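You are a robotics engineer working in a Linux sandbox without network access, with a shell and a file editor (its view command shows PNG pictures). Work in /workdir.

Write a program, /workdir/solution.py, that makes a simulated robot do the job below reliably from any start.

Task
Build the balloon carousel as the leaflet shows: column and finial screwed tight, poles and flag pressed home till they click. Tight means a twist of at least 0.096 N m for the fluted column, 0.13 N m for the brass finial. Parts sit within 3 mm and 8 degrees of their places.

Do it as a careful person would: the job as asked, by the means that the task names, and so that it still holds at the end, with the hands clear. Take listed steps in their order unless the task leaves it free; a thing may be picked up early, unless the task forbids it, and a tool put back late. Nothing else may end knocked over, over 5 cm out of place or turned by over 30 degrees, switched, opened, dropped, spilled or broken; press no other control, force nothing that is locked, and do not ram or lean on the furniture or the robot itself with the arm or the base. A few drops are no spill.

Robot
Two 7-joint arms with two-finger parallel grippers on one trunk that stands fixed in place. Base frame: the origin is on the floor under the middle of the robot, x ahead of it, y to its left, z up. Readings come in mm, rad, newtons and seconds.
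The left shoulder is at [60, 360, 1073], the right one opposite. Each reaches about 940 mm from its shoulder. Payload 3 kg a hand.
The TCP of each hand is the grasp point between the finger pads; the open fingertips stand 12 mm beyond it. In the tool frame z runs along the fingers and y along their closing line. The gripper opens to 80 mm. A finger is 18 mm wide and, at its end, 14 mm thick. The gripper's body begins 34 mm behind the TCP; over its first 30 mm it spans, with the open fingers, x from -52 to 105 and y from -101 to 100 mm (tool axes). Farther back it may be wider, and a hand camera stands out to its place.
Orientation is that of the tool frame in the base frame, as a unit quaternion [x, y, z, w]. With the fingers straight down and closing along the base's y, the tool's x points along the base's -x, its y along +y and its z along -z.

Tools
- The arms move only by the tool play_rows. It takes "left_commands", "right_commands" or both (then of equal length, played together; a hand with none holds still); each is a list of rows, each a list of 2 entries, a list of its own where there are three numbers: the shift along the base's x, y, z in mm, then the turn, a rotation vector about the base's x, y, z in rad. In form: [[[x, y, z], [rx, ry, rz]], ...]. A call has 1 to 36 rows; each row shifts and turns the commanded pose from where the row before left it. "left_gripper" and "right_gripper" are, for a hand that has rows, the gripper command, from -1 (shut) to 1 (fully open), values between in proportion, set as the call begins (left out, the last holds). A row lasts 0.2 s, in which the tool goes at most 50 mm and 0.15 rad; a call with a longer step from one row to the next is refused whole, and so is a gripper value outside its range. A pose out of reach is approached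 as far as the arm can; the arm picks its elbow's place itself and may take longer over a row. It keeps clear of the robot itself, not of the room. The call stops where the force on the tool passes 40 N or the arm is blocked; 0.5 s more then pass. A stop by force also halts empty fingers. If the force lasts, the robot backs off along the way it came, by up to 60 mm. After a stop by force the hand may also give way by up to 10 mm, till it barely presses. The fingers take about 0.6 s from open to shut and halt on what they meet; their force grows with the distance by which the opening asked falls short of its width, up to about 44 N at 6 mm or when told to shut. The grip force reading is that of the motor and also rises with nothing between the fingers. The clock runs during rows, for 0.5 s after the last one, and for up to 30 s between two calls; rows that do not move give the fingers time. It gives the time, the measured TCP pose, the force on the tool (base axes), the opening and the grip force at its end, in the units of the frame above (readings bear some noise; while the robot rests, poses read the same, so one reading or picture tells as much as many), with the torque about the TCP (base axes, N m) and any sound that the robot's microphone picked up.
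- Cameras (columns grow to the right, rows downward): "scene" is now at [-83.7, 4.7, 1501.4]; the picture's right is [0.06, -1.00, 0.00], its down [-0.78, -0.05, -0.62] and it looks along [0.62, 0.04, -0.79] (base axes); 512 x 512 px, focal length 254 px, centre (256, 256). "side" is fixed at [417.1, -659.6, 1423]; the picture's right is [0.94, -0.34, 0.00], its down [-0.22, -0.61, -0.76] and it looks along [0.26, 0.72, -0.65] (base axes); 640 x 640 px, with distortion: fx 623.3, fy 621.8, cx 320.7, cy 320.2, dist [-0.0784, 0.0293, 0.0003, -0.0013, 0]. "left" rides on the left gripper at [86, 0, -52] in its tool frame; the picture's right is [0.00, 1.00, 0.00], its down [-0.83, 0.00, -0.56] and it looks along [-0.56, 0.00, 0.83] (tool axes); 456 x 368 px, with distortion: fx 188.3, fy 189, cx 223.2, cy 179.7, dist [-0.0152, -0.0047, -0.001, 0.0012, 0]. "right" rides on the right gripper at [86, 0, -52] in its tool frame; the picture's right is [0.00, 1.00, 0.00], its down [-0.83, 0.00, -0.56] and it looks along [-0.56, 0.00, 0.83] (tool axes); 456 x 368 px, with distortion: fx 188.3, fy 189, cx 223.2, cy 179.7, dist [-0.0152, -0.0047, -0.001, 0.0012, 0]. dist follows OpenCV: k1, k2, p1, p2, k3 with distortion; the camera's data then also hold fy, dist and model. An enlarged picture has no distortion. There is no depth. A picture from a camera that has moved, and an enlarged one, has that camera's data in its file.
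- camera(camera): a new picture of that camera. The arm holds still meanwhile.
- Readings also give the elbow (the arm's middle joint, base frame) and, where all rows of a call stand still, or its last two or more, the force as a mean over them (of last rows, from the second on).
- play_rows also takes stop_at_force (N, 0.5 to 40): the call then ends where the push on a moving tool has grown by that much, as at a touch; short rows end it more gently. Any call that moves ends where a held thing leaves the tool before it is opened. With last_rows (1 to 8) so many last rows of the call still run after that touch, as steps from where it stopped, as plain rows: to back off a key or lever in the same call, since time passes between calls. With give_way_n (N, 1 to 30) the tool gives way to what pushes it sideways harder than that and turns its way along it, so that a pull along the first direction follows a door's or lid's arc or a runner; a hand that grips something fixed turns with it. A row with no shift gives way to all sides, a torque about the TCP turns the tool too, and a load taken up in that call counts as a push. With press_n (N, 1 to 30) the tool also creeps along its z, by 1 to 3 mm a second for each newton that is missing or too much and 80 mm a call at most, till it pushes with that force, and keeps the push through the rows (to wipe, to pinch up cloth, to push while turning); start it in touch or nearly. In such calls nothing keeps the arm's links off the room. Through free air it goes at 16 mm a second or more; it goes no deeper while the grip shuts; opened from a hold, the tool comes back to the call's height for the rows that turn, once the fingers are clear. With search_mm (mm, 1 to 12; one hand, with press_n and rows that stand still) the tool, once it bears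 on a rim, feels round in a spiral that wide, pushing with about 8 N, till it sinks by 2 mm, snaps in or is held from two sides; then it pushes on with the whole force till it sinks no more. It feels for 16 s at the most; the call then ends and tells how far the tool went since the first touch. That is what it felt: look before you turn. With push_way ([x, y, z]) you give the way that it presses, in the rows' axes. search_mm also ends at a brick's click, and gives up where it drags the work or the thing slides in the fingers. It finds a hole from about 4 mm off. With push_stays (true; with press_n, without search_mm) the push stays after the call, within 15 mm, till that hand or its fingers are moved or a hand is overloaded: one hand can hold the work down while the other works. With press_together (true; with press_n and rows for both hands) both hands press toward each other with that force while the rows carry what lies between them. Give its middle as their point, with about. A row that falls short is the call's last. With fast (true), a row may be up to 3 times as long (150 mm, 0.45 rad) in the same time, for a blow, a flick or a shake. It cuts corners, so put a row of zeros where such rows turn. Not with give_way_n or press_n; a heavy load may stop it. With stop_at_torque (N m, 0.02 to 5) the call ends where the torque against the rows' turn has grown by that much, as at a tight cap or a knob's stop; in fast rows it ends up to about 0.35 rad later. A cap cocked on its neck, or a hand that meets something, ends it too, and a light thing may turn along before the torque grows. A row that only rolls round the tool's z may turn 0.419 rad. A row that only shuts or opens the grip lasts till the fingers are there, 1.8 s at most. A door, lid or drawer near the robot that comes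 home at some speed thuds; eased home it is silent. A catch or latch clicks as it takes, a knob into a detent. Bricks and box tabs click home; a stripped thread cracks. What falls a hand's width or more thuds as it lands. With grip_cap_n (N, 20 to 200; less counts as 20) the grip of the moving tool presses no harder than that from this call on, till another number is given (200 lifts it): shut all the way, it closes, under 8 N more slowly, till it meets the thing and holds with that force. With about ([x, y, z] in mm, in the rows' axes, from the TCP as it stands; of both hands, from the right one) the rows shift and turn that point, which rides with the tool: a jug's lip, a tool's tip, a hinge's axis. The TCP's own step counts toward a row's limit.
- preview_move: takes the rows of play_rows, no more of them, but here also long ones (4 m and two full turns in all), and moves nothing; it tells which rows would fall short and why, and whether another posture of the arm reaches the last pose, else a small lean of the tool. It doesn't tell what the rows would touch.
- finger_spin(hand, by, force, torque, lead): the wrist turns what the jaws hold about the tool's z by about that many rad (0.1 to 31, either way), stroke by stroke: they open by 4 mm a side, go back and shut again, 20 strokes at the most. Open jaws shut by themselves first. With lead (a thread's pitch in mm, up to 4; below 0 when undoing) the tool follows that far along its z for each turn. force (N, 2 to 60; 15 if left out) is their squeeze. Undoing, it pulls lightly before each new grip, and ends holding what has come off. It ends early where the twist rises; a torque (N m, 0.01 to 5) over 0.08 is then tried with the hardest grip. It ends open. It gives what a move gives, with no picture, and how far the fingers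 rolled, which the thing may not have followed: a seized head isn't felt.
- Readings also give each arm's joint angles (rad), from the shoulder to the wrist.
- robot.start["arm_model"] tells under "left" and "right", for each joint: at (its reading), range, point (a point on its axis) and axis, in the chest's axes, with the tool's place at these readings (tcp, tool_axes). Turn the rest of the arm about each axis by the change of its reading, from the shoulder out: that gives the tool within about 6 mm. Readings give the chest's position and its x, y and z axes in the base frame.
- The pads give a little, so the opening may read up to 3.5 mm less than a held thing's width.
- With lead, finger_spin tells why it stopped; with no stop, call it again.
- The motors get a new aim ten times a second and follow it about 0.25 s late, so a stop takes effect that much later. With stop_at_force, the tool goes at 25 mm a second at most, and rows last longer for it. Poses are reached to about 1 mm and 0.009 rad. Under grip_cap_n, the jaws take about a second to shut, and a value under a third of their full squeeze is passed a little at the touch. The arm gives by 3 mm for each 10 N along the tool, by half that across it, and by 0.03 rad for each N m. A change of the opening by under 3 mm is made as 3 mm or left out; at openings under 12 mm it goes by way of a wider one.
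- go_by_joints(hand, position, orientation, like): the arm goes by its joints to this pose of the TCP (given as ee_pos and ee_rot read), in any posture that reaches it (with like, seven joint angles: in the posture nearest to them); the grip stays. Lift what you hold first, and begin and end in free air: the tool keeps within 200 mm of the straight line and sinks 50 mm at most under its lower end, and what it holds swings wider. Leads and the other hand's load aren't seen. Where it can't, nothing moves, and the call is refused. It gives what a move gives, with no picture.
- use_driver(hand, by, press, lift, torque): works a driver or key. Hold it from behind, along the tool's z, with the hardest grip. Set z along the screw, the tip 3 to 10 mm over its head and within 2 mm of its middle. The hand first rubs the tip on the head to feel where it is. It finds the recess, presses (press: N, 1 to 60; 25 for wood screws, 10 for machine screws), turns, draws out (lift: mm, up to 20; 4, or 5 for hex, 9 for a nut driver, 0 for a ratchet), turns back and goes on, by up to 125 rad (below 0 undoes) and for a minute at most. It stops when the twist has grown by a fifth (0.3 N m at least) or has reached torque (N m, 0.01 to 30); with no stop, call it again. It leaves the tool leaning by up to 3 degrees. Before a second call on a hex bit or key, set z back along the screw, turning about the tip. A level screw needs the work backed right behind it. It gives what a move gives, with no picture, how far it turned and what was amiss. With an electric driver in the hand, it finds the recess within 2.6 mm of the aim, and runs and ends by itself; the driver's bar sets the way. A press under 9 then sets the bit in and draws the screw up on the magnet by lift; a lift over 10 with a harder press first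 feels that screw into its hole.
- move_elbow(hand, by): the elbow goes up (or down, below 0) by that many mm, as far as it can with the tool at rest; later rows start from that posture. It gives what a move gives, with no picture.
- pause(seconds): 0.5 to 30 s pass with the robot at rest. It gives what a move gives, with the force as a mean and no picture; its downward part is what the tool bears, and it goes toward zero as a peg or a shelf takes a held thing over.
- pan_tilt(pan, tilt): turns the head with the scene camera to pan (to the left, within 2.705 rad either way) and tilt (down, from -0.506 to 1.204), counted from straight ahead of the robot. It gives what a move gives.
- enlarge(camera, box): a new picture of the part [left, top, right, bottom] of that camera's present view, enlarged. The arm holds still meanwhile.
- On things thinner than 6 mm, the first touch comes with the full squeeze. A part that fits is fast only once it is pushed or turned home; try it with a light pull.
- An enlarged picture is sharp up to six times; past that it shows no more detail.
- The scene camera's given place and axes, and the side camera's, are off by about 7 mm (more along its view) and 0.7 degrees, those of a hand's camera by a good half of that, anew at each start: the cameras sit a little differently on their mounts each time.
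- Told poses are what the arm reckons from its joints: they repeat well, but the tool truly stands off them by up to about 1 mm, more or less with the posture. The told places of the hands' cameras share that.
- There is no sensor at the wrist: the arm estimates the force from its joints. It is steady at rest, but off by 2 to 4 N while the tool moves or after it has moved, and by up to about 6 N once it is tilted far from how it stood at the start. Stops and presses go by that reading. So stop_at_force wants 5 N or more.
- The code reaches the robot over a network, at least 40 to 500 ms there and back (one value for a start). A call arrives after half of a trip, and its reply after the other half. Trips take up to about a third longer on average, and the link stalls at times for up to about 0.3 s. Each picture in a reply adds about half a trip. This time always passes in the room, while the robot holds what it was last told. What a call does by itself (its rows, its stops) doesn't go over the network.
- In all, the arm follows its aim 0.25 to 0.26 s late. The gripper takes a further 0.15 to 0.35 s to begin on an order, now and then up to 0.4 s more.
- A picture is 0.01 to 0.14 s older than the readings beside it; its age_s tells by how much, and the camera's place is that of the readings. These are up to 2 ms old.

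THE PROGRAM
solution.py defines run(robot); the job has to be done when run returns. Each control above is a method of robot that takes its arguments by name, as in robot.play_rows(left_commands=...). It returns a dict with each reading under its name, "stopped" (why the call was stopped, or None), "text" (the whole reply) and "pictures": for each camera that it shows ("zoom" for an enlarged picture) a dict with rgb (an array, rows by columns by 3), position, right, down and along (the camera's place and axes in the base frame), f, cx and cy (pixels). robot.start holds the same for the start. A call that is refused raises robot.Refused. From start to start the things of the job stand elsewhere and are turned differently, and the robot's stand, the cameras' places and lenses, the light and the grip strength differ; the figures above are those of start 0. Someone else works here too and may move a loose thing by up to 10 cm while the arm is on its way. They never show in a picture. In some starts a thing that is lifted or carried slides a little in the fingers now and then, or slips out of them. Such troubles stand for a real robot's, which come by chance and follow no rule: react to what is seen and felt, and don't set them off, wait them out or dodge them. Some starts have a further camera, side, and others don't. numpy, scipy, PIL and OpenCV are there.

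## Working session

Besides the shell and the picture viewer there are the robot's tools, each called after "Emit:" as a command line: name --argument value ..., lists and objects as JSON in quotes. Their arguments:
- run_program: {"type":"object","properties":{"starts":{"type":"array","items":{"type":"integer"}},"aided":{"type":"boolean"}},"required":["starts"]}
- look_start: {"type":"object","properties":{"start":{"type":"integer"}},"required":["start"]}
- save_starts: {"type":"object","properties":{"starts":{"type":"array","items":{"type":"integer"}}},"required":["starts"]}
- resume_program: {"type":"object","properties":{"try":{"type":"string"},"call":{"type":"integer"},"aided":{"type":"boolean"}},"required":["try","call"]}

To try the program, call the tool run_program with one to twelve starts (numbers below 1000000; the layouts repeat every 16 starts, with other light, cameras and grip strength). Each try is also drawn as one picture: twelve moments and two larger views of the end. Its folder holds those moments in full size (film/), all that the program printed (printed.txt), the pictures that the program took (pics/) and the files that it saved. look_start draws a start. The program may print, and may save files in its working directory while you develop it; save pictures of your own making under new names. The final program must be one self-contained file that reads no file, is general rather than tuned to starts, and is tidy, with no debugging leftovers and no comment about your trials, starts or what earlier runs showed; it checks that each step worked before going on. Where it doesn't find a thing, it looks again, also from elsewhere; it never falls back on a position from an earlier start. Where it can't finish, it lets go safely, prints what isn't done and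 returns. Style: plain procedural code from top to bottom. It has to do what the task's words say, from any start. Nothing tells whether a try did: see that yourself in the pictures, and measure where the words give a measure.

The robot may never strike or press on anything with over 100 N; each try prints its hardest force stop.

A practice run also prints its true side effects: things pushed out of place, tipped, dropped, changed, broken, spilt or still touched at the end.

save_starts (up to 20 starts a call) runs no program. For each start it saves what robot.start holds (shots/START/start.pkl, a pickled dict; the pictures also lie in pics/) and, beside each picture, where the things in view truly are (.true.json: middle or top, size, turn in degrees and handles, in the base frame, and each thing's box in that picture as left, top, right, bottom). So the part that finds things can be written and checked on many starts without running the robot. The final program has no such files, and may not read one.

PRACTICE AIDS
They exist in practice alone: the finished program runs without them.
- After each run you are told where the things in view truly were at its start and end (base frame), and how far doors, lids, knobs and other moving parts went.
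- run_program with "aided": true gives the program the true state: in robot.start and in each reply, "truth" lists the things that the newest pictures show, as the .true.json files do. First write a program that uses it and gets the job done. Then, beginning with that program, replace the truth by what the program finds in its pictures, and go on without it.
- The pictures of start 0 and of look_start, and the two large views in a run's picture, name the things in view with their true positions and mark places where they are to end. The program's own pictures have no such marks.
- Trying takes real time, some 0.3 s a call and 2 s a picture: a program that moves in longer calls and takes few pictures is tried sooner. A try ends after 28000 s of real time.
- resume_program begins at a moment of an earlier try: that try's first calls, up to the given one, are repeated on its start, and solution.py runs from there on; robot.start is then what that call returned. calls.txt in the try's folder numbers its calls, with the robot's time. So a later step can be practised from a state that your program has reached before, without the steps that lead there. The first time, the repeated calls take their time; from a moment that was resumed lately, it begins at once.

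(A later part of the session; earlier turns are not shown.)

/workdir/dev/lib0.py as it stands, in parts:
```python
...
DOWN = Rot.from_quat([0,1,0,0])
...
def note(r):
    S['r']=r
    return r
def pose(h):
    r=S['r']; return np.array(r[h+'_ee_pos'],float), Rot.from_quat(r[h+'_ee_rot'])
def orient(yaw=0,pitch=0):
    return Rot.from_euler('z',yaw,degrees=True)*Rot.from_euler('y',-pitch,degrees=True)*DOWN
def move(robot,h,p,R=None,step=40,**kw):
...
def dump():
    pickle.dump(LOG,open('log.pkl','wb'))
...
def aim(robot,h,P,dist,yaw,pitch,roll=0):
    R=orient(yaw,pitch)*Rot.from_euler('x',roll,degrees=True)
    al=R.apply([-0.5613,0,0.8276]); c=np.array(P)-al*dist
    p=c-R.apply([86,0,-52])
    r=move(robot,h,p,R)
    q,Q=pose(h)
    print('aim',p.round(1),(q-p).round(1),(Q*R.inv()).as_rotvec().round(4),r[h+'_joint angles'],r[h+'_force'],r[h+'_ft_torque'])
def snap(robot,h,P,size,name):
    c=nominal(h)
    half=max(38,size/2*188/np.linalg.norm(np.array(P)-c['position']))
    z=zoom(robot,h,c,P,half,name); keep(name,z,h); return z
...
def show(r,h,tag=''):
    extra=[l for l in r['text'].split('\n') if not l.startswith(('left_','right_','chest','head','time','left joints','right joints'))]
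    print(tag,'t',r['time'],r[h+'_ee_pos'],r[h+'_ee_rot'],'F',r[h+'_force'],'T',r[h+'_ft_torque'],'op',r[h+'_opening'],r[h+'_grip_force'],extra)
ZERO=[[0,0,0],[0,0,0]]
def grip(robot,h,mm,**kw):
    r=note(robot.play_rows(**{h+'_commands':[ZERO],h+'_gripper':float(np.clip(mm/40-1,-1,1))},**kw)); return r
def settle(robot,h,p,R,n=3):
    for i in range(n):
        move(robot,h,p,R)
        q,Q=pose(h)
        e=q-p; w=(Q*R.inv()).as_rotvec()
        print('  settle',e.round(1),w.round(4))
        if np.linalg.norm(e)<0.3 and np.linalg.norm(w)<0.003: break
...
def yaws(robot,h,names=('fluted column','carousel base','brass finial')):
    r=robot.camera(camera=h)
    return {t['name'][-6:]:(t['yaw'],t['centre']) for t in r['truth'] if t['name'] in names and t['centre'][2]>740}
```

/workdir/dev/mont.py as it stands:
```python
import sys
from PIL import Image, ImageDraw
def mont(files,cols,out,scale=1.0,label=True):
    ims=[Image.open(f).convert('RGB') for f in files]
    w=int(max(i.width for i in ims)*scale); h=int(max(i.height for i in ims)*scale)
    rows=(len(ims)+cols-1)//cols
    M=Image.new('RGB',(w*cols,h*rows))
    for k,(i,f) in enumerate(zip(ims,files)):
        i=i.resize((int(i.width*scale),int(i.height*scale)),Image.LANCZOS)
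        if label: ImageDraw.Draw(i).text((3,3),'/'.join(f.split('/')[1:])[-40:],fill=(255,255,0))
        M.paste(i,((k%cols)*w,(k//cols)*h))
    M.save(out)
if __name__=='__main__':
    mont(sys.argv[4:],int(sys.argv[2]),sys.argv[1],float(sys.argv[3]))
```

Emit:
resume_program --try "009_start10" --call 272 --aided true

```text
start 10: the program ran to its end; ended at 505 s after 43 calls; force stops 2, the hardest at 53 N; side effects: none; picture: runs/010_start10/film.png
truly, at the start (base frame, mm): carousel base middle [697.0, -72.0, 747.0], turned 73.0 degrees; little balloon middle [553.0, -365.0, 745.0], turned -106.0 degrees; little balloon middle [658.0, 49.0, 745.0], turned 71.0 degrees; little balloon middle [760.0, -343.0, 745.0], turned 105.0 degrees; little balloon middle [677.0, -354.0, 745.0], turned -113.0 degrees; striped canopy middle [576.0, 174.0, 739.0], turned -42.0 degrees; fluted column middle [771.0, 199.0, 803.0], turned -66.0 degrees; brass pole middle [594.0, -214.0, 788.0], turned -87.0 degrees; brass pole middle [654.0, -211.0, 788.0], turned -87.0 degrees; brass pole middle [714.0, -208.0, 788.0], turned -87.0 degrees; brass pole middle [774.0, -204.0, 788.0], turned -87.0 degrees; brass finial middle [716.0, 205.0, 734.0], turned -23.0 degrees; little flag middle [696.0, 122.0, 725.0], turned 155.0 degrees; peg board middle [748.0, 249.0, 732.0], turned -66.0 degrees; carousel parts board middle [685.0, -241.0, 738.0], turned -87.0 degrees; straw hat brim middle [650.0, -530.0, 729.0], turned -78.0 degrees
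truly, at the end (base frame, mm): carousel base middle [699.0, -70.0, 747.0], turned 70.0 degrees; little balloon middle [679.0, -29.0, 805.0], turned -83.0 degrees; little balloon middle [740.0, -51.0, 805.0], turned 127.0 degrees; little balloon middle [718.0, -112.0, 805.0], turned 131.0 degrees; little balloon middle [658.0, -90.0, 805.0], turned 3.0 degrees; striped canopy middle [700.0, -71.0, 873.0], turned -20.0 degrees; fluted column middle [699.0, -70.0, 832.0], turned -69.0 degrees; brass pole middle [680.0, -29.0, 812.0], turned -61.0 degrees; brass pole middle [657.0, -90.0, 812.0], turned 29.0 degrees; brass pole middle [718.0, -112.0, 812.0], turned -61.0 degrees; brass pole middle [741.0, -51.0, 812.0], turned 29.0 degrees; brass finial middle [699.0, -70.0, 909.0], turned -172.0 degrees; little flag middle [696.0, 122.0, 725.0], turned 155.0 degrees; carousel parts board middle [685.0, -241.0, 738.0], turned -87.0 degrees; carousel leaflet middle [963.0, 67.0, 853.0], turned -86.0 degrees; peg board middle [748.0, 249.0, 732.0], turned -66.0 degrees
the tool got
down t 382.1 [699.5, -70.7, 893.0] [-0.187, 0.982, -0.001, 0.002] F [-1.4, -0.3, -0.2] T [0.02, -0.07, 0.07] op 23.4 38.1 ['stops so far: 2, the hardest at 53 N', "stopped in row 17 (left hand): the force on the tool changed by as much as was asked; the commanded pose now lies on the row's line, as far along as the tool got"]
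    carousel base [699.0, -70.0, 747.0] 70.0 0 [720.0, 774.0]
    striped canopy [700.0, -71.0, 873.0] -20.0 0 [854.0, 892.0]
  settle [ 0.8 -1.3  0.4] [ 0.0024 -0.0015 -0.0017]
  settle [-0.5  0.9 -0.7] [-0.0036  0.0074  0.0041]
grip t 392.3 [715.5, 206.0, 736.4] [-0.209, 0.978, -0.001, -0.003] F [-0.9, -0.7, 0.3] T [0.04, -0.02, -0.1] op 24.1 37.9 ['stops so far: 2, the hardest at 53 N']
aim [ 503.8   15.6 1089.6] [-2.3  1.   0.9] [ 0.0037 -0.0054  0.0024] [-0.379, 0.044, 1.342, 2.409, 1.07, -0.443, -0.805] [1.0, 1.3, -1.9] [-0.3, -0.36, -0.3]
  settle [-0.8 -0.4  0.7] [-0.004 -0.006 -0.008]
  settle [0.9 1.  0.1] [-0.002  0.006  0.002]
  settle [-0.2  0.1 -0.6] [ 0.004 -0.002  0.002]
STOP stopped in row 5 (left hand): the force on the tool changed by as much as was asked; the commanded pose now lies on the row's line, as far along as the tool got
down t 416.0 [698.5, -70.3, 914.6] [-0.001, 1.0, 0.001, 0.0] F [-1.0, 0.4, -1.0] T [-0.01, 0.02, 0.02] op 24.1 38.1 ['stops so far: 2, the hardest at 53 N', "stopped in row 5 (left hand): the force on the tool changed by as much as was asked; the commanded pose now lies on the row's line, as far along as the tool got"]
spin t 436.0 [699.0, -70.4, 913.5] [0.936, -0.353, 0.003, 0.0] F [-0.4, -0.8, -1.5] T [0.02, -0.02, 0.02] op 38.5 0.0 ['stops so far: 2, the hardest at 53 N', 'fingers rolled: 6.999', 'strokes: 3']
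{'l base': (70.0, [699.0, -70.0, 747.0]), 'column': (-69.0, [699.0, -70.0, 832.0]), 'finial': (-88.0, [699.0, -70.0, 911.0])}
spin t 474.7 [698.8, -70.3, 912.7] [0.659, 0.752, 0.004, 0.0] F [-0.6, 0.0, -0.6] T [-0.03, 0.02, -0.07] op 38.5 0.1 ['stops so far: 2, the hardest at 53 N', 'fingers rolled: 6.999', 'strokes: 4']
{'l base': (70.0, [699.0, -70.0, 747.0]), 'column': (-69.0, [699.0, -70.0, 832.0]), 'finial': (-130.0, [699.0, -70.0, 910.0])}
spin t 505.0 [698.0, -70.1, 911.4] [0.882, 0.472, 0.009, -0.001] F [-1.4, -1.2, -1.9] T [0.11, -0.08, -0.01] op 38.5 0.0 ['stops so far: 2, the hardest at 53 N', 'fingers rolled: 6.999', 'strokes: 4']
{'l base': (70.0, [699.0, -70.0, 747.0]), 'column': (-69.0, [699.0, -70.0, 832.0]), 'finial': (-172.0, [699.0, -70.0, 909.0])}
```

```bash
cd /workdir && cat runs/010*/printed.txt | cut -c1-350 | grep -v settle;  python3 dev/mont.py /tmp/m.png 4 1 runs/010_start10/k?.png runs/010_start10/f*.png runs/010_start10/hand*.png
```

```text
STOP stopped in row 17 (left hand): the force on the tool changed by as much as was asked; the commanded pose now lies on the row's line, as far along as the tool got
down t 382.1 [699.5, -70.7, 893.0] [-0.187, 0.982, -0.001, 0.002] F [-1.4, -0.3, -0.2] T [0.02, -0.07, 0.07] op 23.4 38.1 ['stops so far: 2, the hardest at 53 N', "stopped in row 17 (left hand): the force on the tool changed by as much as was asked; the commanded pose now lies on the row's line, as far along as the tool got"]
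    carousel base [699.0, -70.0, 747.0] 70.0 0 [720.0, 774.0]
    striped canopy [700.0, -71.0, 873.0] -20.0 0 [854.0, 892.0]
grip t 392.3 [715.5, 206.0, 736.4] [-0.209, 0.978, -0.001, -0.003] F [-0.9, -0.7, 0.3] T [0.04, -0.02, -0.1] op 24.1 37.9 ['stops so far: 2, the hardest at 53 N']
aim [ 503.8   15.6 1089.6] [-2.3  1.   0.9] [ 0.0037 -0.0054  0.0024] [-0.379, 0.044, 1.342, 2.409, 1.07, -0.443, -0.805] [1.0, 1.3, -1.9] [-0.3, -0.36, -0.3]
STOP stopped in row 5 (left hand): the force on the tool changed by as much as was asked; the commanded pose now lies on the row's line, as far along as the tool got
down t 416.0 [698.5, -70.3, 914.6] [-0.001, 1.0, 0.001, 0.0] F [-1.0, 0.4, -1.0] T [-0.01, 0.02, 0.02] op 24.1 38.1 ['stops so far: 2, the hardest at 53 N', "stopped in row 5 (left hand): the force on the tool changed by as much as was asked; the commanded pose now lies on the row's line, as far along as the tool got"]
spin t 436.0 [699.0, -70.4, 913.5] [0.936, -0.353, 0.003, 0.0] F [-0.4, -0.8, -1.5] T [0.02, -0.02, 0.02] op 38.5 0.0 ['stops so far: 2, the hardest at 53 N', 'fingers rolled: 6.999', 'strokes: 3']
{'l base': (70.0, [699.0, -70.0, 747.0]), 'column': (-69.0, [699.0, -70.0, 832.0]), 'finial': (-88.0, [699.0, -70.0, 911.0])}
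spin t 474.7 [698.8, -70.3, 912.7] [0.659, 0.752, 0.004, 0.0] F [-0.6, 0.0, -0.6] T [-0.03, 0.02, -0.07] op 38.5 0.1 ['stops so far: 2, the hardest at 53 N', 'fingers rolled: 6.999', 'strokes: 4']
{'l base': (70.0, [699.0, -70.0, 747.0]), 'column': (-69.0, [699.0, -70.0, 832.0]), 'finial': (-130.0, [699.0, -70.0, 910.0])}
spin t 505.0 [698.0, -70.1, 911.4] [0.882, 0.472, 0.009, -0.001] F [-1.4, -1.2, -1.9] T [0.11, -0.08, -0.01] op 38.5 0.0 ['stops so far: 2, the hardest at 53 N', 'fingers rolled: 6.999', 'strokes: 4']
{'l base': (70.0, [699.0, -70.0, 747.0]), 'column': (-69.0, [699.0, -70.0, 832.0]), 'finial': (-172.0, [699.0, -70.0, 909.0])}
```

View /tmp/m.png

```text
read_image /tmp/m.png failed: ret.returncode=1, ret.stderr=b'convert: the picture is 5120x3000 pixels; each side may be at most 4096\n'
```

```bash
cd /workdir && python3 dev/mont.py /tmp/m.png 4 1 runs/010_start10/k?.png runs/010_start10/f_*.png runs/010_start10/f?.png runs/010_start10/hand_*.png
```

```text
(no output)
```

View /tmp/m.png

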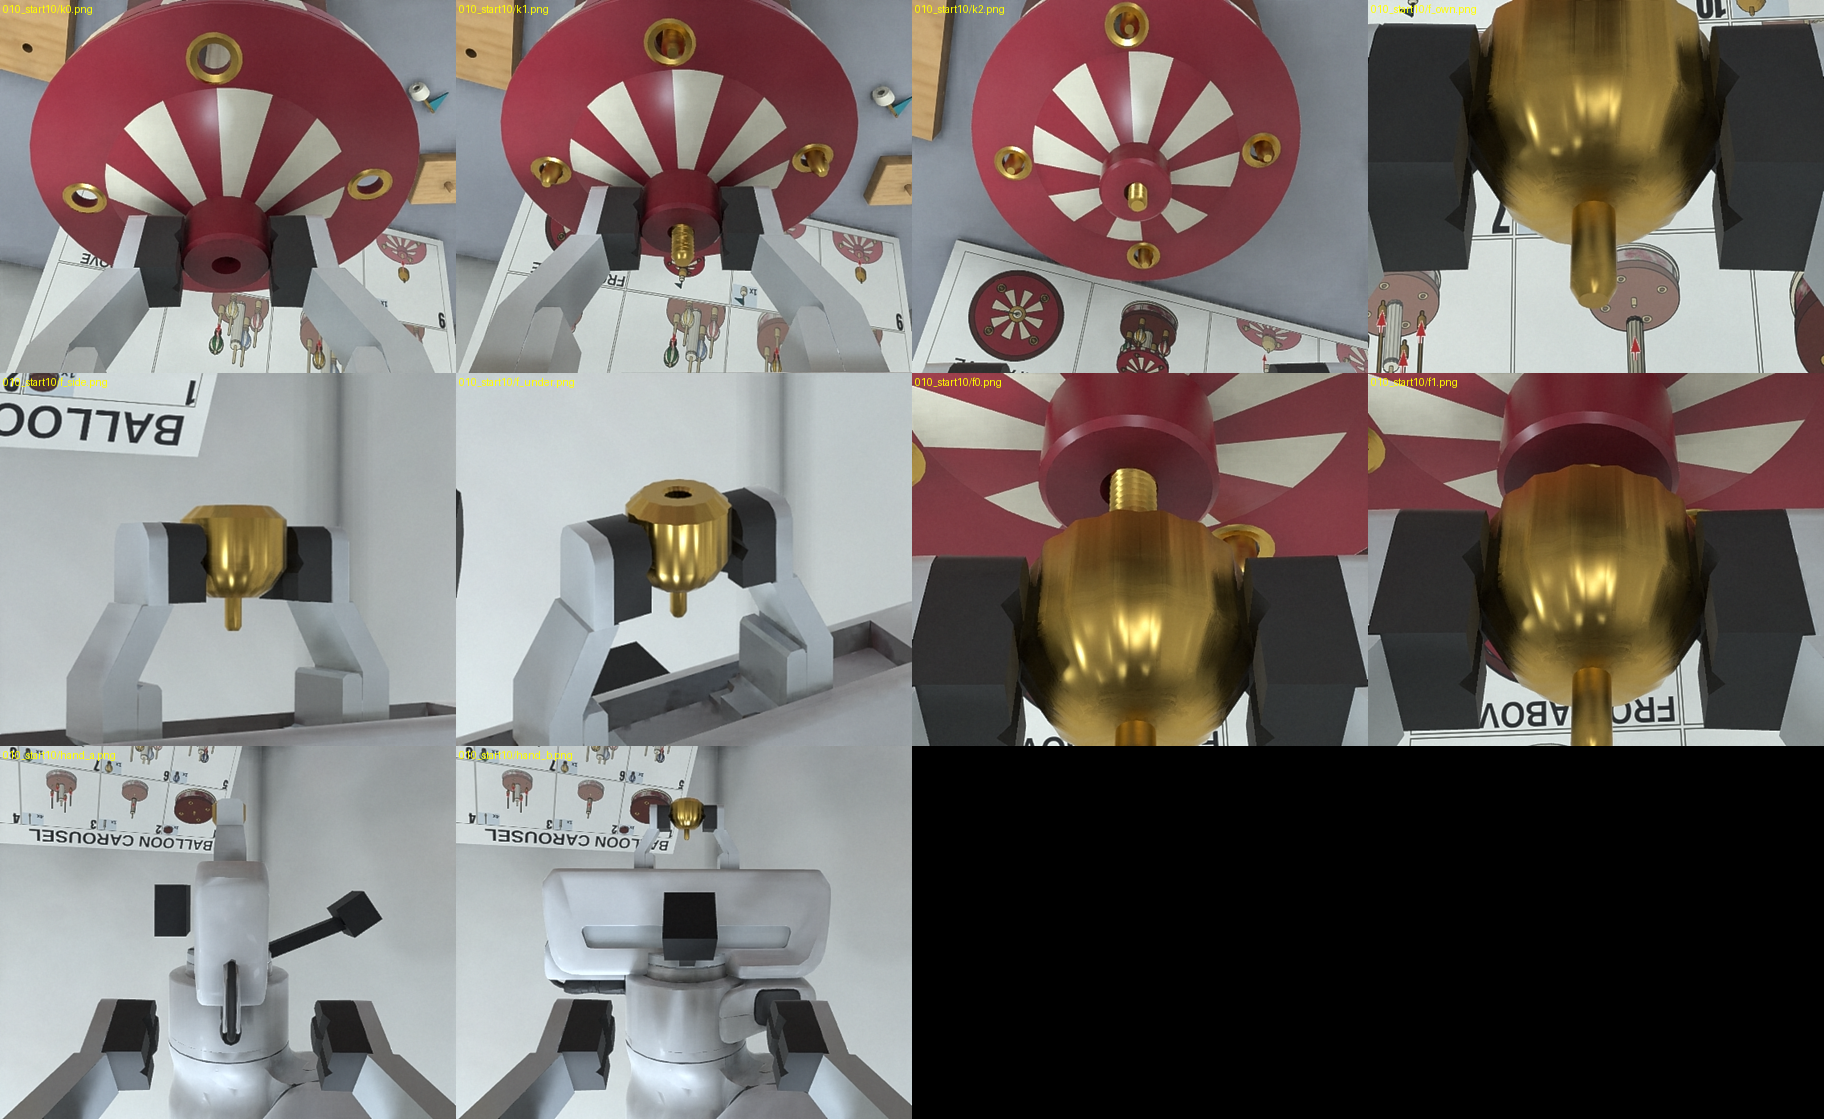

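```bash
cd /workdir && tail -1 runs/010*/calls.txt; cat dev/lib0.py > solution.py; cat >> solution.py <<'E'
def run(robot):
    note(robot.pause(seconds=0.5))
    h='left'
    B=np.array([699,-70.3]); 
    for i in range(3):
        r=note(robot.finger_spin(hand=h,by=6,force=20,torque=0.06,lead=1.0)); show(r,h,'spin')
        print(yaws(robot,h))
    print(r['text'])
    grip(robot,h,45)
    q,Q=pose(h); y=(Q*DOWN.inv()).as_euler('zyx',degrees=True)[0]; print(y)
    move(robot,h,[*B,912],orient(-90)); move(robot,h,[*B,912],orient(10))
    settle(robot,h,np.array([*B,908]),orient(10),2)
    r=grip(robot,h,0); show(r,h,'grip')
    r=note(robot.play_rows(left_commands=[ZERO]*8,press_n=15)); show(r,h,'press')
    for i in range(14):
        r=note(robot.play_rows(left_commands=[[[0,0,0],[0,0,-0.04]]]*5,press_n=15)); show(r,h,'turn')
        print('    ',yaws(robot,h))
    grip(robot,h,45); move(robot,h,[*B,1000]); move(robot,h,[*B,1000],orient(-60))
    # flag
    C=np.array([696.6,107.9])
    move(robot,h,[*C,1000],orient(-25))
    aim(robot,h,[*C,727],170,-25,0); snap(robot,h,[*C,727],60,'g_table')
    move(robot,h,[*C,850],orient(65-180)); grip(robot,h,35)
    settle(robot,h,np.array([*C,734]),orient(65-180),2)
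    r=grip(robot,h,0); show(r,h,'grip')
    snap(robot,h,[*C,727],60,'g_own')
    move(robot,h,[*C,900]); move(robot,h,[650,100,1050],orient(-60))
    Q=np.array([650,100,1043])
    aim(robot,'right',Q,260,30,56)
    snap(robot,'right',Q,50,'g_side')
    move(robot,h,[650,100,1080],orient(-150))
    snap(robot,'right',Q+[0,0,30],50,'g_side2')
    move(robot,h,[650,100,1160],orient(-60))
    snap(robot,'right',Q+[0,0,110],50,'g_side3')
    move(robot,'right',[450,-420,1030],orient(0))
    dump()
E
```

```text
315 505.1 s camera
```

Emit:
resume_program --try "010_start10" --call 315 --aided true

```text
start 10: the program ran to its end; ended at 745 s after 63 calls; force stops 0; side effects: cr flag is still touched; picture: runs/011_start10/film.png
truly, at the start (base frame, mm): carousel base middle [697.0, -72.0, 747.0], turned 73.0 degrees; little balloon middle [553.0, -365.0, 745.0], turned -106.0 degrees; little balloon middle [658.0, 49.0, 745.0], turned 71.0 degrees; little balloon middle [760.0, -343.0, 745.0], turned 105.0 degrees; little balloon middle [677.0, -354.0, 745.0], turned -113.0 degrees; striped canopy middle [576.0, 174.0, 739.0], turned -42.0 degrees; fluted column middle [771.0, 199.0, 803.0], turned -66.0 degrees; brass pole middle [594.0, -214.0, 788.0], turned -87.0 degrees; brass pole middle [654.0, -211.0, 788.0], turned -87.0 degrees; brass pole middle [714.0, -208.0, 788.0], turned -87.0 degrees; brass pole middle [774.0, -204.0, 788.0], turned -87.0 degrees; brass finial middle [716.0, 205.0, 734.0], turned -23.0 degrees; little flag middle [696.0, 122.0, 725.0], turned 155.0 degrees; peg board middle [748.0, 249.0, 732.0], turned -66.0 degrees; carousel parts board middle [685.0, -241.0, 738.0], turned -87.0 degrees; straw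 hat brim middle [650.0, -530.0, 729.0], turned -78.0 degrees
truly, at the end (base frame, mm): carousel base middle [679.0, -37.0, 747.0], turned 72.0 degrees; little balloon middle [659.0, 4.0, 805.0], turned -81.0 degrees; little balloon middle [720.0, -16.0, 805.0], turned 128.0 degrees; little balloon middle [699.0, -79.0, 805.0], turned 142.0 degrees; little balloon middle [637.0, -58.0, 805.0], turned 17.0 degrees; striped canopy middle [679.0, -38.0, 873.0], turned -19.0 degrees; fluted column middle [679.0, -37.0, 832.0], turned -67.0 degrees; brass pole middle [658.0, 4.0, 812.0], turned -60.0 degrees; brass pole middle [638.0, -58.0, 812.0], turned 31.0 degrees; brass pole middle [699.0, -78.0, 812.0], turned -60.0 degrees; brass pole middle [720.0, -16.0, 812.0], turned 30.0 degrees; brass finial middle [679.0, -37.0, 906.0], turned -128.0 degrees; little flag middle [638.0, 107.0, 1151.0], turned -150.0 degrees; straw hat brim middle [650.0, -530.0, 729.0], turned -78.0 degrees; carousel parts board middle [685.0, -241.0, 738.0], turned -87.0 degrees
.4 37.9 ['stops so far: 2, the hardest at 53 N']
     {'l base': (70.0, [699.0, -70.0, 747.0]), 'column': (-69.0, [699.0, -70.0, 832.0]), 'finial': (-97.0, [699.0, -70.0, 906.0])}
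turn t 701.8 [699.4, -71.3, 900.9] [0.722, 0.692, 0.001, 0.002] F [-3.0, -3.1, 12.4] T [0.14, 0.01, 0.26] op 24.1 37.7 ['stops so far: 2, the hardest at 53 N']
     {'l base': (70.0, [699.0, -70.0, 747.0]), 'column': (-69.0, [699.0, -70.0, 832.0]), 'finial': (-97.0, [699.0, -70.0, 906.0])}
turn t 703.5 [698.8, -71.5, 900.2] [0.789, 0.614, 0.001, -0.001] F [-5.8, 0.2, 13.9] T [-0.18, -0.2, 0.16] op 24.5 38.6 ['stops so far: 2, the hardest at 53 N']
     {'l base': (70.0, [699.0, -70.0, 747.0]), 'column': (-69.0, [699.0, -70.0, 832.0]), 'finial': (-99.0, [699.0, -70.0, 906.0])}
turn t 705.1 [698.7, -71.3, 900.1] [0.847, 0.532, 0.002, 0.002] F [-5.3, -0.1, 14.0] T [0.02, 0.02, 0.01] op 24.5 37.7 ['stops so far: 2, the hardest at 53 N']
     {'l base': (70.0, [699.0, -70.0, 747.0]), 'column': (-69.0, [699.0, -70.0, 832.0]), 'finial': (-110.0, [699.0, -70.0, 906.0])}
turn t 706.8 [698.5, -71.1, 899.3] [0.896, 0.444, 0.002, 0.001] F [-3.4, -3.1, 13.8] T [0.21, 0.21, 0.02] op 23.8 37.9 ['stops so far: 2, the hardest at 53 N']
     {'l base': (70.0, [699.0, -70.0, 747.0]), 'column': (-69.0, [699.0, -70.0, 832.0]), 'finial': (-115.0, [699.0, -70.0, 906.0])}
turn t 708.5 [698.5, -71.2, 899.3] [0.935, 0.356, 0.002, 0.0] F [-5.8, 0.1, 14.6] T [0.05, 0.1, 0.09] op 23.4 37.9 ['stops so far: 2, the hardest at 53 N']
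     {'l base': (70.0, [699.0, -70.0, 747.0]), 'column': (-69.0, [699.0, -70.0, 832.0]), 'finial': (-121.0, [699.0, -70.0, 906.0])}
turn t 710.1 [699.0, -70.0, 898.9] [0.965, 0.262, 0.005, 0.0] F [-7.1, 4.1, 16.1] T [-0.03, -0.06, 0.34] op 23.4 38.1 ['stops so far: 2, the hardest at 53 N']
     {'l base': (69.0, [700.0, -69.0, 747.0]), 'column': (-70.0, [700.0, -69.0, 832.0]), 'finial': (-132.0, [700.0, -70.0, 906.0])}
aim [688.1 111.9 815.7] [-0.2  2.4 -0.2] [-0.0191  0.0063 -0.0095] [0.29, 0.723, 0.089, 1.698, -0.058, 0.724, -0.045] [-1.4, 6.5, 1.8] [-0.65, 0.1, -0.19]
  settle [0.7 0.4 0.1] [-0.0055  0.0012 -0.0028]
  settle [-0.4  0.6  0.6] [ 0.0038 -0.0023 -0.0028]
grip t 728.3 [696.2, 108.0, 734.7] [0.844, 0.536, 0.002, -0.001] F [-0.1, -1.1, 0.3] T [0.09, 0.09, -0.07] op 12.2 37.7 ['stops so far: 2, the hardest at 53 N']
aim [ 503.8   15.6 1084.6] [ 0.4 -0.9 -0.5] [-0.004 -0.001  0.006] [-0.307, 0.068, 1.269, 2.41, 1.054, -0.459, -0.813] [1.2, 0.1, -2.4] [0.04, -0.39, -0.19]
```

```bash
cd /workdir && cat runs/011*/printed.txt | sed "s/'stops so far: 2, the hardest at 53 N'//" | cut -c1-350 | grep -v settle | grep -v '^left\|^right' | head -48;  python3 dev/mont.py /tmp/m.png 3 1 runs/011_start10/g_*.png
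```

```text
spin t 572.5 [698.6, -69.9, 910.0] [0.393, 0.919, 0.008, 0.005] F [-1.1, 0.1, -1.8] T [-0.11, -0.02, -0.1] op 38.8 0.1 [, 'fingers rolled: 6.004', 'strokes: 10']
{'l base': (70.0, [699.0, -70.0, 747.0]), 'column': (-69.0, [699.0, -70.0, 832.0]), 'finial': (-154.0, [699.0, -70.0, 908.0])}
spin t 629.2 [698.4, -70.0, 909.6] [0.25, 0.968, 0.007, 0.006] F [0.5, 0.2, -0.7] T [-0.06, 0.09, -0.17] op 37.8 0.0 [, 'fingers rolled: 6.004', 'strokes: 9']
{'l base': (70.0, [699.0, -70.0, 747.0]), 'column': (-69.0, [699.0, -70.0, 832.0]), 'finial': (-135.0, [699.0, -70.0, 907.0])}
spin t 675.6 [699.0, -70.5, 908.6] [0.517, 0.856, 0.009, 0.002] F [-0.5, -0.8, -0.2] T [-0.02, 0.03, -0.11] op 37.8 0.1 [, 'fingers rolled: 4.52', 'strokes: 8', 'stopped: the twist at the wrist rose to the torque asked for']
{'l base': (70.0, [699.0, -70.0, 747.0]), 'column': (-69.0, [699.0, -70.0, 832.0]), 'finial': (-46.0, [699.0, -70.0, 906.0])}
time: 675.6
chest position: [-0.1, 0.0, 1073.0]
chest axes: [[1.0, 0.0, 0.0], [0.0, 1.0, 0.0], [0.0, 0.0, 1.0]]
head pan, tilt: [-0.106, 0.654]
stops so far: 2, the hardest at 53 N
fingers rolled: 4.52
strokes: 8
stopped: the twist at the wrist rose to the torque asked for
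-62.25673362502518
grip t 684.6 [699.0, -70.3, 907.9] [-0.084, 0.996, -0.003, 0.0] F [-0.1, -2.0, -1.2] T [0.02, -0.08, -0.05] op 24.1 38.0 []
press t 686.8 [699.3, -70.6, 907.8] [-0.085, 0.996, -0.003, 0.001] F [-7.5, 3.4, 16.4] T [0.09, -0.05, -0.04] op 23.8 38.0 []
turn t 688.4 [699.3, -70.5, 907.7] [0.013, 1.0, -0.004, 0.0] F [-5.9, 2.5, 16.3] T [-0.04, 0.2, 0.12] op 24.1 38.4 []
     {'l base': (70.0, [699.0, -70.0, 747.0]), 'column': (-69.0, [699.0, -70.0, 832.0]), 'finial': (-57.0, [699.0, -70.0, 906.0])}
turn t 690.0 [699.5, -70.5, 907.3] [0.107, 0.994, -0.004, 0.001] F [-6.6, 0.6, 14.9] T [-0.04, -0.01, 0.14] op 24.1 38.1 []
     {'l base': (70.0, [699.0, -70.0, 747.0]), 'column': (-69.0, [699.0, -70.0, 832.0]), 'finial': (-67.0, [699.0, -70.0, 906.0])}
turn t 691.7 [699.8, -70.6, 905.9] [0.21, 0.978, -0.004, 0.002] F [-2.8, -1.1, 13.2] T [-0.1, -0.04, 0.1] op 24.1 37.6 []
     {'l base': (70.0, [699.0, -70.0, 747.0]), 'column': (-69.0, [699.0, -70.0, 832.0]), 'finial': (-68.0, [699.0, -70.0, 906.0])}
turn t 693.4 [700.3, -71.2, 904.9] [0.306, 0.952, -0.001, 0.001] F [-2.0, -0.4, 14.7] T [0.0, 0.08, 0.04] op 23.8 38.6 []
     {'l base': (70.0, [699.0, -70.0, 747.0]), 'column': (-69.0, [699.0, -70.0, 832.0]), 'finial': (-69.0, [699.0, -70.0, 906.0])}
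turn t 695.0 [700.5, -71.6, 904.2] [0.4, 0.916, -0.003, 0.002] F [-2.7, 0.7, 14.2] T [-0.17, 0.16, -0.01] op 23.4 38.8 []
     {'l base': (70.0, [699.0, -70.0, 747.0]), 'column': (-69.0, [699.0, -70.0, 832.0]), 'finial': (-69.0, [699.0, -70.0, 906.0])}
turn t 696.7 [699.9, -71.7, 903.3] [0.489, 0.872, -0.002, 0.001] F [-2.6, -3.9, 13.5] T [0.17, -0.04, 0.09] op 23.4 38.4 []
     {'l base': (70.0, [699.0, -70.0, 747.0]), 'column': (-69.0, [699.0, -70.0, 832.0]), 'finial': (-76.0, [699.0, -70.0, 906.0])}
turn t 698.4 [699.7, -72.0, 903.3] [0.572, 0.82, -0.001, 0.0] F [-2.9, -2.1, 16.1] T [-0.11, 0.0, 0.02] op 23.4 38.5 []
     {'l base': (70.0, [699.0, -70.0, 747.0]), 'column': (-69.0, [699.0, -70.0, 832.0]), 'finial': (-87.0, [699.0, -70.0, 906.0])}
turn t 700.1 [699.5, -71.8, 903.0] [0.651, 0.759, -0.001, 0.001] F [-3.2, -3.2, 14.9] T [0.18, -0.02, 0.24] op 23.4 37.9 []
     {'l base': (70.0, [699.0, -70.0, 747.0]), 'column': (-69.0, [699.0, -70.0, 832.0]), 'finial': (-97.0, [699.0, -70.0, 906.0])}
turn t 701.8 [699.4, -71.3, 900.9] [0.722, 0.692, 0.001, 0.002] F [-3.0, -3.1, 12.4] T [0.14, 0.01, 0.26] op 24.1 37.7 []
     {'l base': (70.0, [699.0, -70.0, 747.0]), 'column': (-69.0, [699.0, -70.0, 832.0]), 'finial': (-97.0, [699.0, -70.0, 906.0])}
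turn t 703.5 [698.8, -71.5, 900.2] [0.789, 0.614, 0.001, -0.001] F [-5.8, 0.2, 13.9] T [-0.18, -0.2, 0.16] op 24.5 38.6 []
     {'l base': (70.0, [699.0, -70.0, 747.0]), 'column': (-69.0, [699.0, -70.0, 832.0]), 'finial': (-99.0, [699.0, -70.0, 906.0])}
turn t 705.1 [698.7, -71.3, 900.1] [0.847, 0.532, 0.002, 0.002] F [-5.3, -0.1, 14.0] T [0.02, 0.02, 0.01] op 24.5 37.7 []
     {'l base': (70.0, [699.0, -70.0, 747.0]), 'column': (-69.0, [699.0, -70.0, 832.0]), 'finial': (-110.0, [699.0, -70.0, 906.0])}
turn t 706.8 [698.5, -71.1, 899.3] [0.896, 0.444, 0.002, 0.001] F [-3.4, -3.1, 13.8] T [0.21, 0.21, 0.02] op 23.8 37.9 []
     {'l base': (70.0, [699.0, -70.0, 747.0]), 'column': (-69.0, [699.0, -70.0, 832.0]), 'finial': (-115.0, [699.0, -70.0, 906.0])}
turn t 708.5 [698.5, -71.2, 899.3] [0.935, 0.356, 0.002, 0.0] F [-5.8, 0.1, 14.6] T [0.05, 0.1, 0.09] op 23.4 37.9 []
     {'l base': (70.0, [699.0, -70.0, 747.0]), 'column': (-69.0, [699.0, -70.0, 832.0]), 'finial': (-121.0, [699.0, -70.0, 906.0])}
turn t 710.1 [699.0, -70.0, 898.9] [0.965, 0.262, 0.005, 0.0] F [-7.1, 4.1, 16.1] T [-0.03, -0.06, 0.34] op 23.4 38.1 []
     {'l base': (69.0, [700.0, -69.0, 747.0]), 'column': (-70.0, [700.0, -69.0, 832.0]), 'finial': (-132.0, [700.0, -70.0, 906.0])}
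aim [688.1 111.9 815.7] [-0.2  2.4 -0.2] [-0.0191  0.0063 -0.0095] [0.29, 0.723, 0.089, 1.698, -0.058, 0.724, -0.045] [-1.4, 6.5, 1.8] [-0.65, 0.1, -0.19]
grip t 728.3 [696.2, 108.0, 734.7] [0.844, 0.536, 0.002, -0.001] F [-0.1, -1.1, 0.3] T [0.09, 0.09, -0.07] op 12.2 37.7 []
aim [ 503.8   15.6 1084.6] [ 0.4 -0.9 -0.5] [-0.004 -0.001  0.006] [-0.307, 0.068, 1.269, 2.41, 1.054, -0.459, -0.813] [1.2, 0.1, -2.4] [0.04, -0.39, -0.19]
```

View /tmp/m.png

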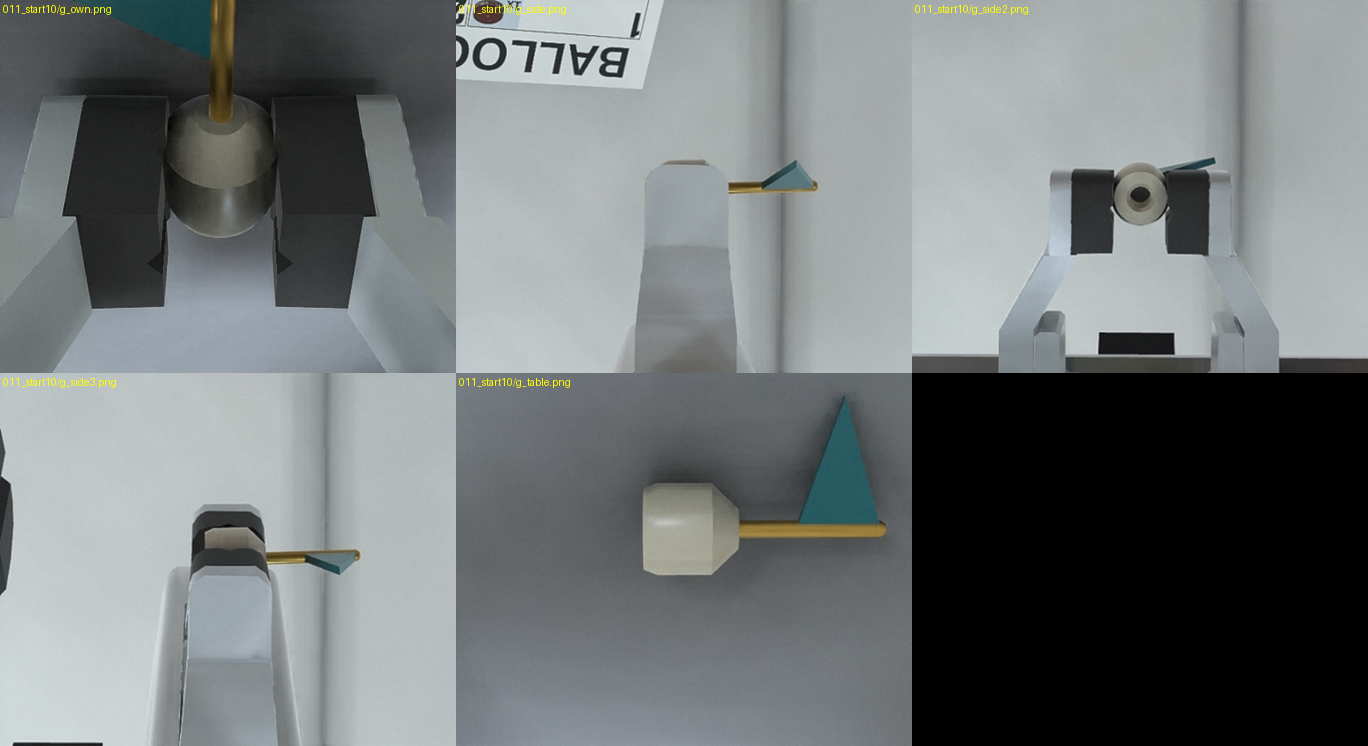

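```bash
cd /workdir && grep -n "" runs/011*/calls.txt | sed -n '314,326p'; cat dev/lib0.py > solution.py; cat >> solution.py <<'E'
def tz(robot,h,n=5):
    r=note(robot.play_rows(**{h+'_commands':[ZERO]*n})); return r
def run(robot):
    note(robot.pause(seconds=0.5))
    h='left'
    B=np.array([699,-70.3]); 
    grip(robot,h,45)
    move(robot,h,[*B,912],orient(-30)); move(robot,h,[*B,912],orient(40))
    print('free')
    for i in range(4):
        r=note(robot.play_rows(left_commands=[[[0,0,0],[0,0,-0.03]]]*3+[ZERO]*5)); print(r['left_ft_torque'],r['left_force'],end=' ')
        r=note(robot.pause(seconds=1)); print(r['left_ft_torque'],end=' ')
        r=note(robot.pause(seconds=1)); print(r['left_ft_torque'])
    settle(robot,h,np.array([*B,906]),orient(20),3)
    r=grip(robot,h,0); show(r,h,'grip')
    for i in range(26):
        r=note(robot.play_rows(left_commands=[[[0,0,0],[0,0,-0.03]]]*3+[ZERO]*5)); 
        print(r['left_ft_torque'],r['left_force'],r['left_opening'],r['left_ee_pos'],round((pose(h)[1]*DOWN.inv()).as_euler('zyx',degrees=True)[0],1),[(k,v[0]) for k,v in yaws(robot,h).items()],[l for l in r['text'].split('\n') if 'heard' in l])
    r=note(robot.pause(seconds=1)); show(r,h,'before lift'); print(r['text'])
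    move(robot,h,pose(h)[0]+[0,0,20]); r=note(robot.pause(seconds=1)); show(r,h,'lift')
    move(robot,h,pose(h)[0]+[0,0,-5]); r=note(robot.pause(seconds=1)); show(r,h,'lift')
    move(robot,h,pose(h)[0]+[-60,20,0]); r=note(robot.pause(seconds=1)); show(r,h,'lift')
    r=move(robot,h,pose(h)[0]+[0,0,-20],step=2,stop_at_force=8); show(r,h,'down')
    grip(robot,h,45)
    move(robot,h,pose(h)[0]+[0,0,80]); r=note(robot.pause(seconds=1)); show(r,h,'free')
E
```

```text
314:314 505.0 s finger_spin
315:315 505.1 s camera
316:316 506.2 s pause
317:317 572.5 s finger_spin
318:318 572.6 s camera
319:319 629.2 s finger_spin
320:320 629.2 s camera
321:321 675.6 s finger_spin
322:322 675.6 s camera
323:323 676.9 s play_rows
324:324 678.2 s play_rows
325:325 681.4 s play_rows
326:326 682.2 s play_rows
```

Emit:
resume_program --try "011_start10" --call 322 --aided true

```text
start 10: the program ran to its end; ended at 783 s after 83 calls; force stops 0; side effects: none; picture: runs/012_start10/film.png
truly, at the start (base frame, mm): carousel base middle [697.0, -72.0, 747.0], turned 73.0 degrees; little balloon middle [553.0, -365.0, 745.0], turned -106.0 degrees; little balloon middle [658.0, 49.0, 745.0], turned 71.0 degrees; little balloon middle [760.0, -343.0, 745.0], turned 105.0 degrees; little balloon middle [677.0, -354.0, 745.0], turned -113.0 degrees; striped canopy middle [576.0, 174.0, 739.0], turned -42.0 degrees; fluted column middle [771.0, 199.0, 803.0], turned -66.0 degrees; brass pole middle [594.0, -214.0, 788.0], turned -87.0 degrees; brass pole middle [654.0, -211.0, 788.0], turned -87.0 degrees; brass pole middle [714.0, -208.0, 788.0], turned -87.0 degrees; brass pole middle [774.0, -204.0, 788.0], turned -87.0 degrees; brass finial middle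 [716.0, 205.0, 734.0], turned -23.0 degrees; little flag middle [696.0, 122.0, 725.0], turned 155.0 degrees; peg board middle [748.0, 249.0, 732.0], turned -66.0 degrees; carousel parts board middle [685.0, -241.0, 738.0], turned -87.0 degrees; straw hat brim middle [650.0, -530.0, 729.0], turned -78.0 degrees
truly, at the end (base frame, mm): carousel base middle [639.0, -51.0, 747.0], turned -35.0 degrees; little balloon middle [684.0, -43.0, 805.0], turned 171.0 degrees; little balloon middle [647.0, -96.0, 805.0], turned 22.0 degrees; little balloon middle [594.0, -58.0, 805.0], turned 26.0 degrees; little balloon middle [631.0, -6.0, 805.0], turned -102.0 degrees; striped canopy middle [639.0, -51.0, 873.0], turned -126.0 degrees; fluted column middle [639.0, -51.0, 832.0], turned -175.0 degrees; brass pole middle [685.0, -43.0, 812.0], turned -167.0 degrees; brass pole middle [632.0, -6.0, 812.0], turned -76.0 degrees; brass pole middle [594.0, -59.0, 812.0], turned -167.0 degrees; brass pole middle [647.0, -96.0, 812.0], turned -77.0 degrees; brass finial middle [639.0, -51.0, 906.0], turned 179.0 degrees; little flag middle [696.0, 122.0, 725.0], turned 155.0 degrees; carousel parts board middle [685.0, -241.0, 738.0], turned -87.0 degrees; straw hat brim middle [650.0, -530.0, 729.0], turned -78.0 degrees; carousel leaflet middle [963.0, 67.0, 853.0], turned -86.0 degrees
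] -103.6 [('l base', -26.0), ('column', -165.0), ('finial', -170.0)] []
[0.07, -0.1, 0.08] [-2.4, 1.1, -3.4] 23.4 [698.7, -69.9, 905.1] -108.6 [('l base', -30.0), ('column', -170.0), ('finial', -175.0)] []
[0.05, 0.0, 0.0] [-1.1, -0.3, -3.1] 23.4 [699.1, -70.2, 905.1] -113.6 [('l base', -35.0), ('column', -174.0), ('finial', 180.0)] []
before lift t 767.4 [699.1, -70.2, 905.1] [0.837, 0.548, 0.0, -0.001] F [-1.1, -0.3, -2.8] T [0.05, -0.02, -0.03] op 23.4 37.6 ['stops so far: 2, the hardest at 53 N']
time: 767.4
left_ee_pos: [699.1, -70.2, 905.1]
left_ee_rot: [0.837, 0.548, 0.0, -0.001]
left_force: [-1.1, -0.3, -2.8]
left_mean force: [-1.2, -0.31, -3.02]
left_ft_torque: [0.05, -0.02, -0.03]
left_opening: 23.4
left_grip_force: 37.6
left_joint angles: [0.4, 0.935, 0.319, 1.096, -0.281, 1.15, -1.274]
left_elbow: [327.0, 218.9, 1197.0]
right_ee_pos: [451.2, -419.3, 1030.2]
right_ee_rot: [-0.004, 1.0, -0.003, 0.001]
right_force: [-1.0, 0.7, -1.3]
right_mean force: [-1.01, 0.74, -1.27]
right_ft_torque: [-0.01, -0.1, -0.07]
right_opening: 45.1
right_grip_force: 0.0
right_joint angles: [-0.681, -0.476, 0.52, 2.606, 0.274, 0.972, -0.375]
right_elbow: [23.0, -276.9, 1387.1]
chest position: [-0.0, 0.0, 1073.0]
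chest axes: [[1.0, 0.0, -0.0001], [0.0, 1.0, 0.0], [0.0001, 0.0, 1.0]]
head pan, tilt: [-0.106, 0.654]
stops so far: 2, the hardest at 53 N
lift t 769.7 [699.3, -70.2, 926.5] [0.838, 0.546, -0.001, -0.001] F [0.0, -0.8, -13.9] T [0.02, 0.14, -0.17] op 23.4 37.3 ['stops so far: 2, the hardest at 53 N']
lift t 772.1 [698.8, -70.0, 921.8] [0.838, 0.546, -0.001, -0.001] F [-1.1, -1.0, -13.0] T [-0.02, -0.02, 0.05] op 23.4 38.1 ['stops so far: 2, the hardest at 53 N']
lift t 775.4 [638.8, -50.8, 921.3] [0.838, 0.546, -0.001, -0.001] F [-2.2, -0.5, -13.9] T [0.0, -0.17, -0.2] op 23.4 37.4 ['stops so far: 2, the hardest at 53 N']
STOP stopped in row 10 (left hand): the force on the tool changed by as much as was asked; the commanded pose now lies on the row's line, as far along as the tool got
down t 778.2 [639.5, -51.0, 905.2] [0.838, 0.546, 0.0, -0.001] F [-1.3, 0.2, -11.2] T [-0.08, -0.1, -0.11] op 23.1 37.9 ['stops so far: 2, the hardest at 53 N', "stopped in row 10 (left hand): the force on the tool changed by as much as was asked; the commanded pose now lies on the row's line, as far along as the tool got"]
free t 782.7 [638.5, -49.8, 984.2] [0.838, 0.546, 0.0, -0.001] F [-0.7, -0.6, 1.4] T [0.0, 0.05, -0.12] op 45.1 0.1 ['stops so far: 2, the hardest at 53 N']
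```

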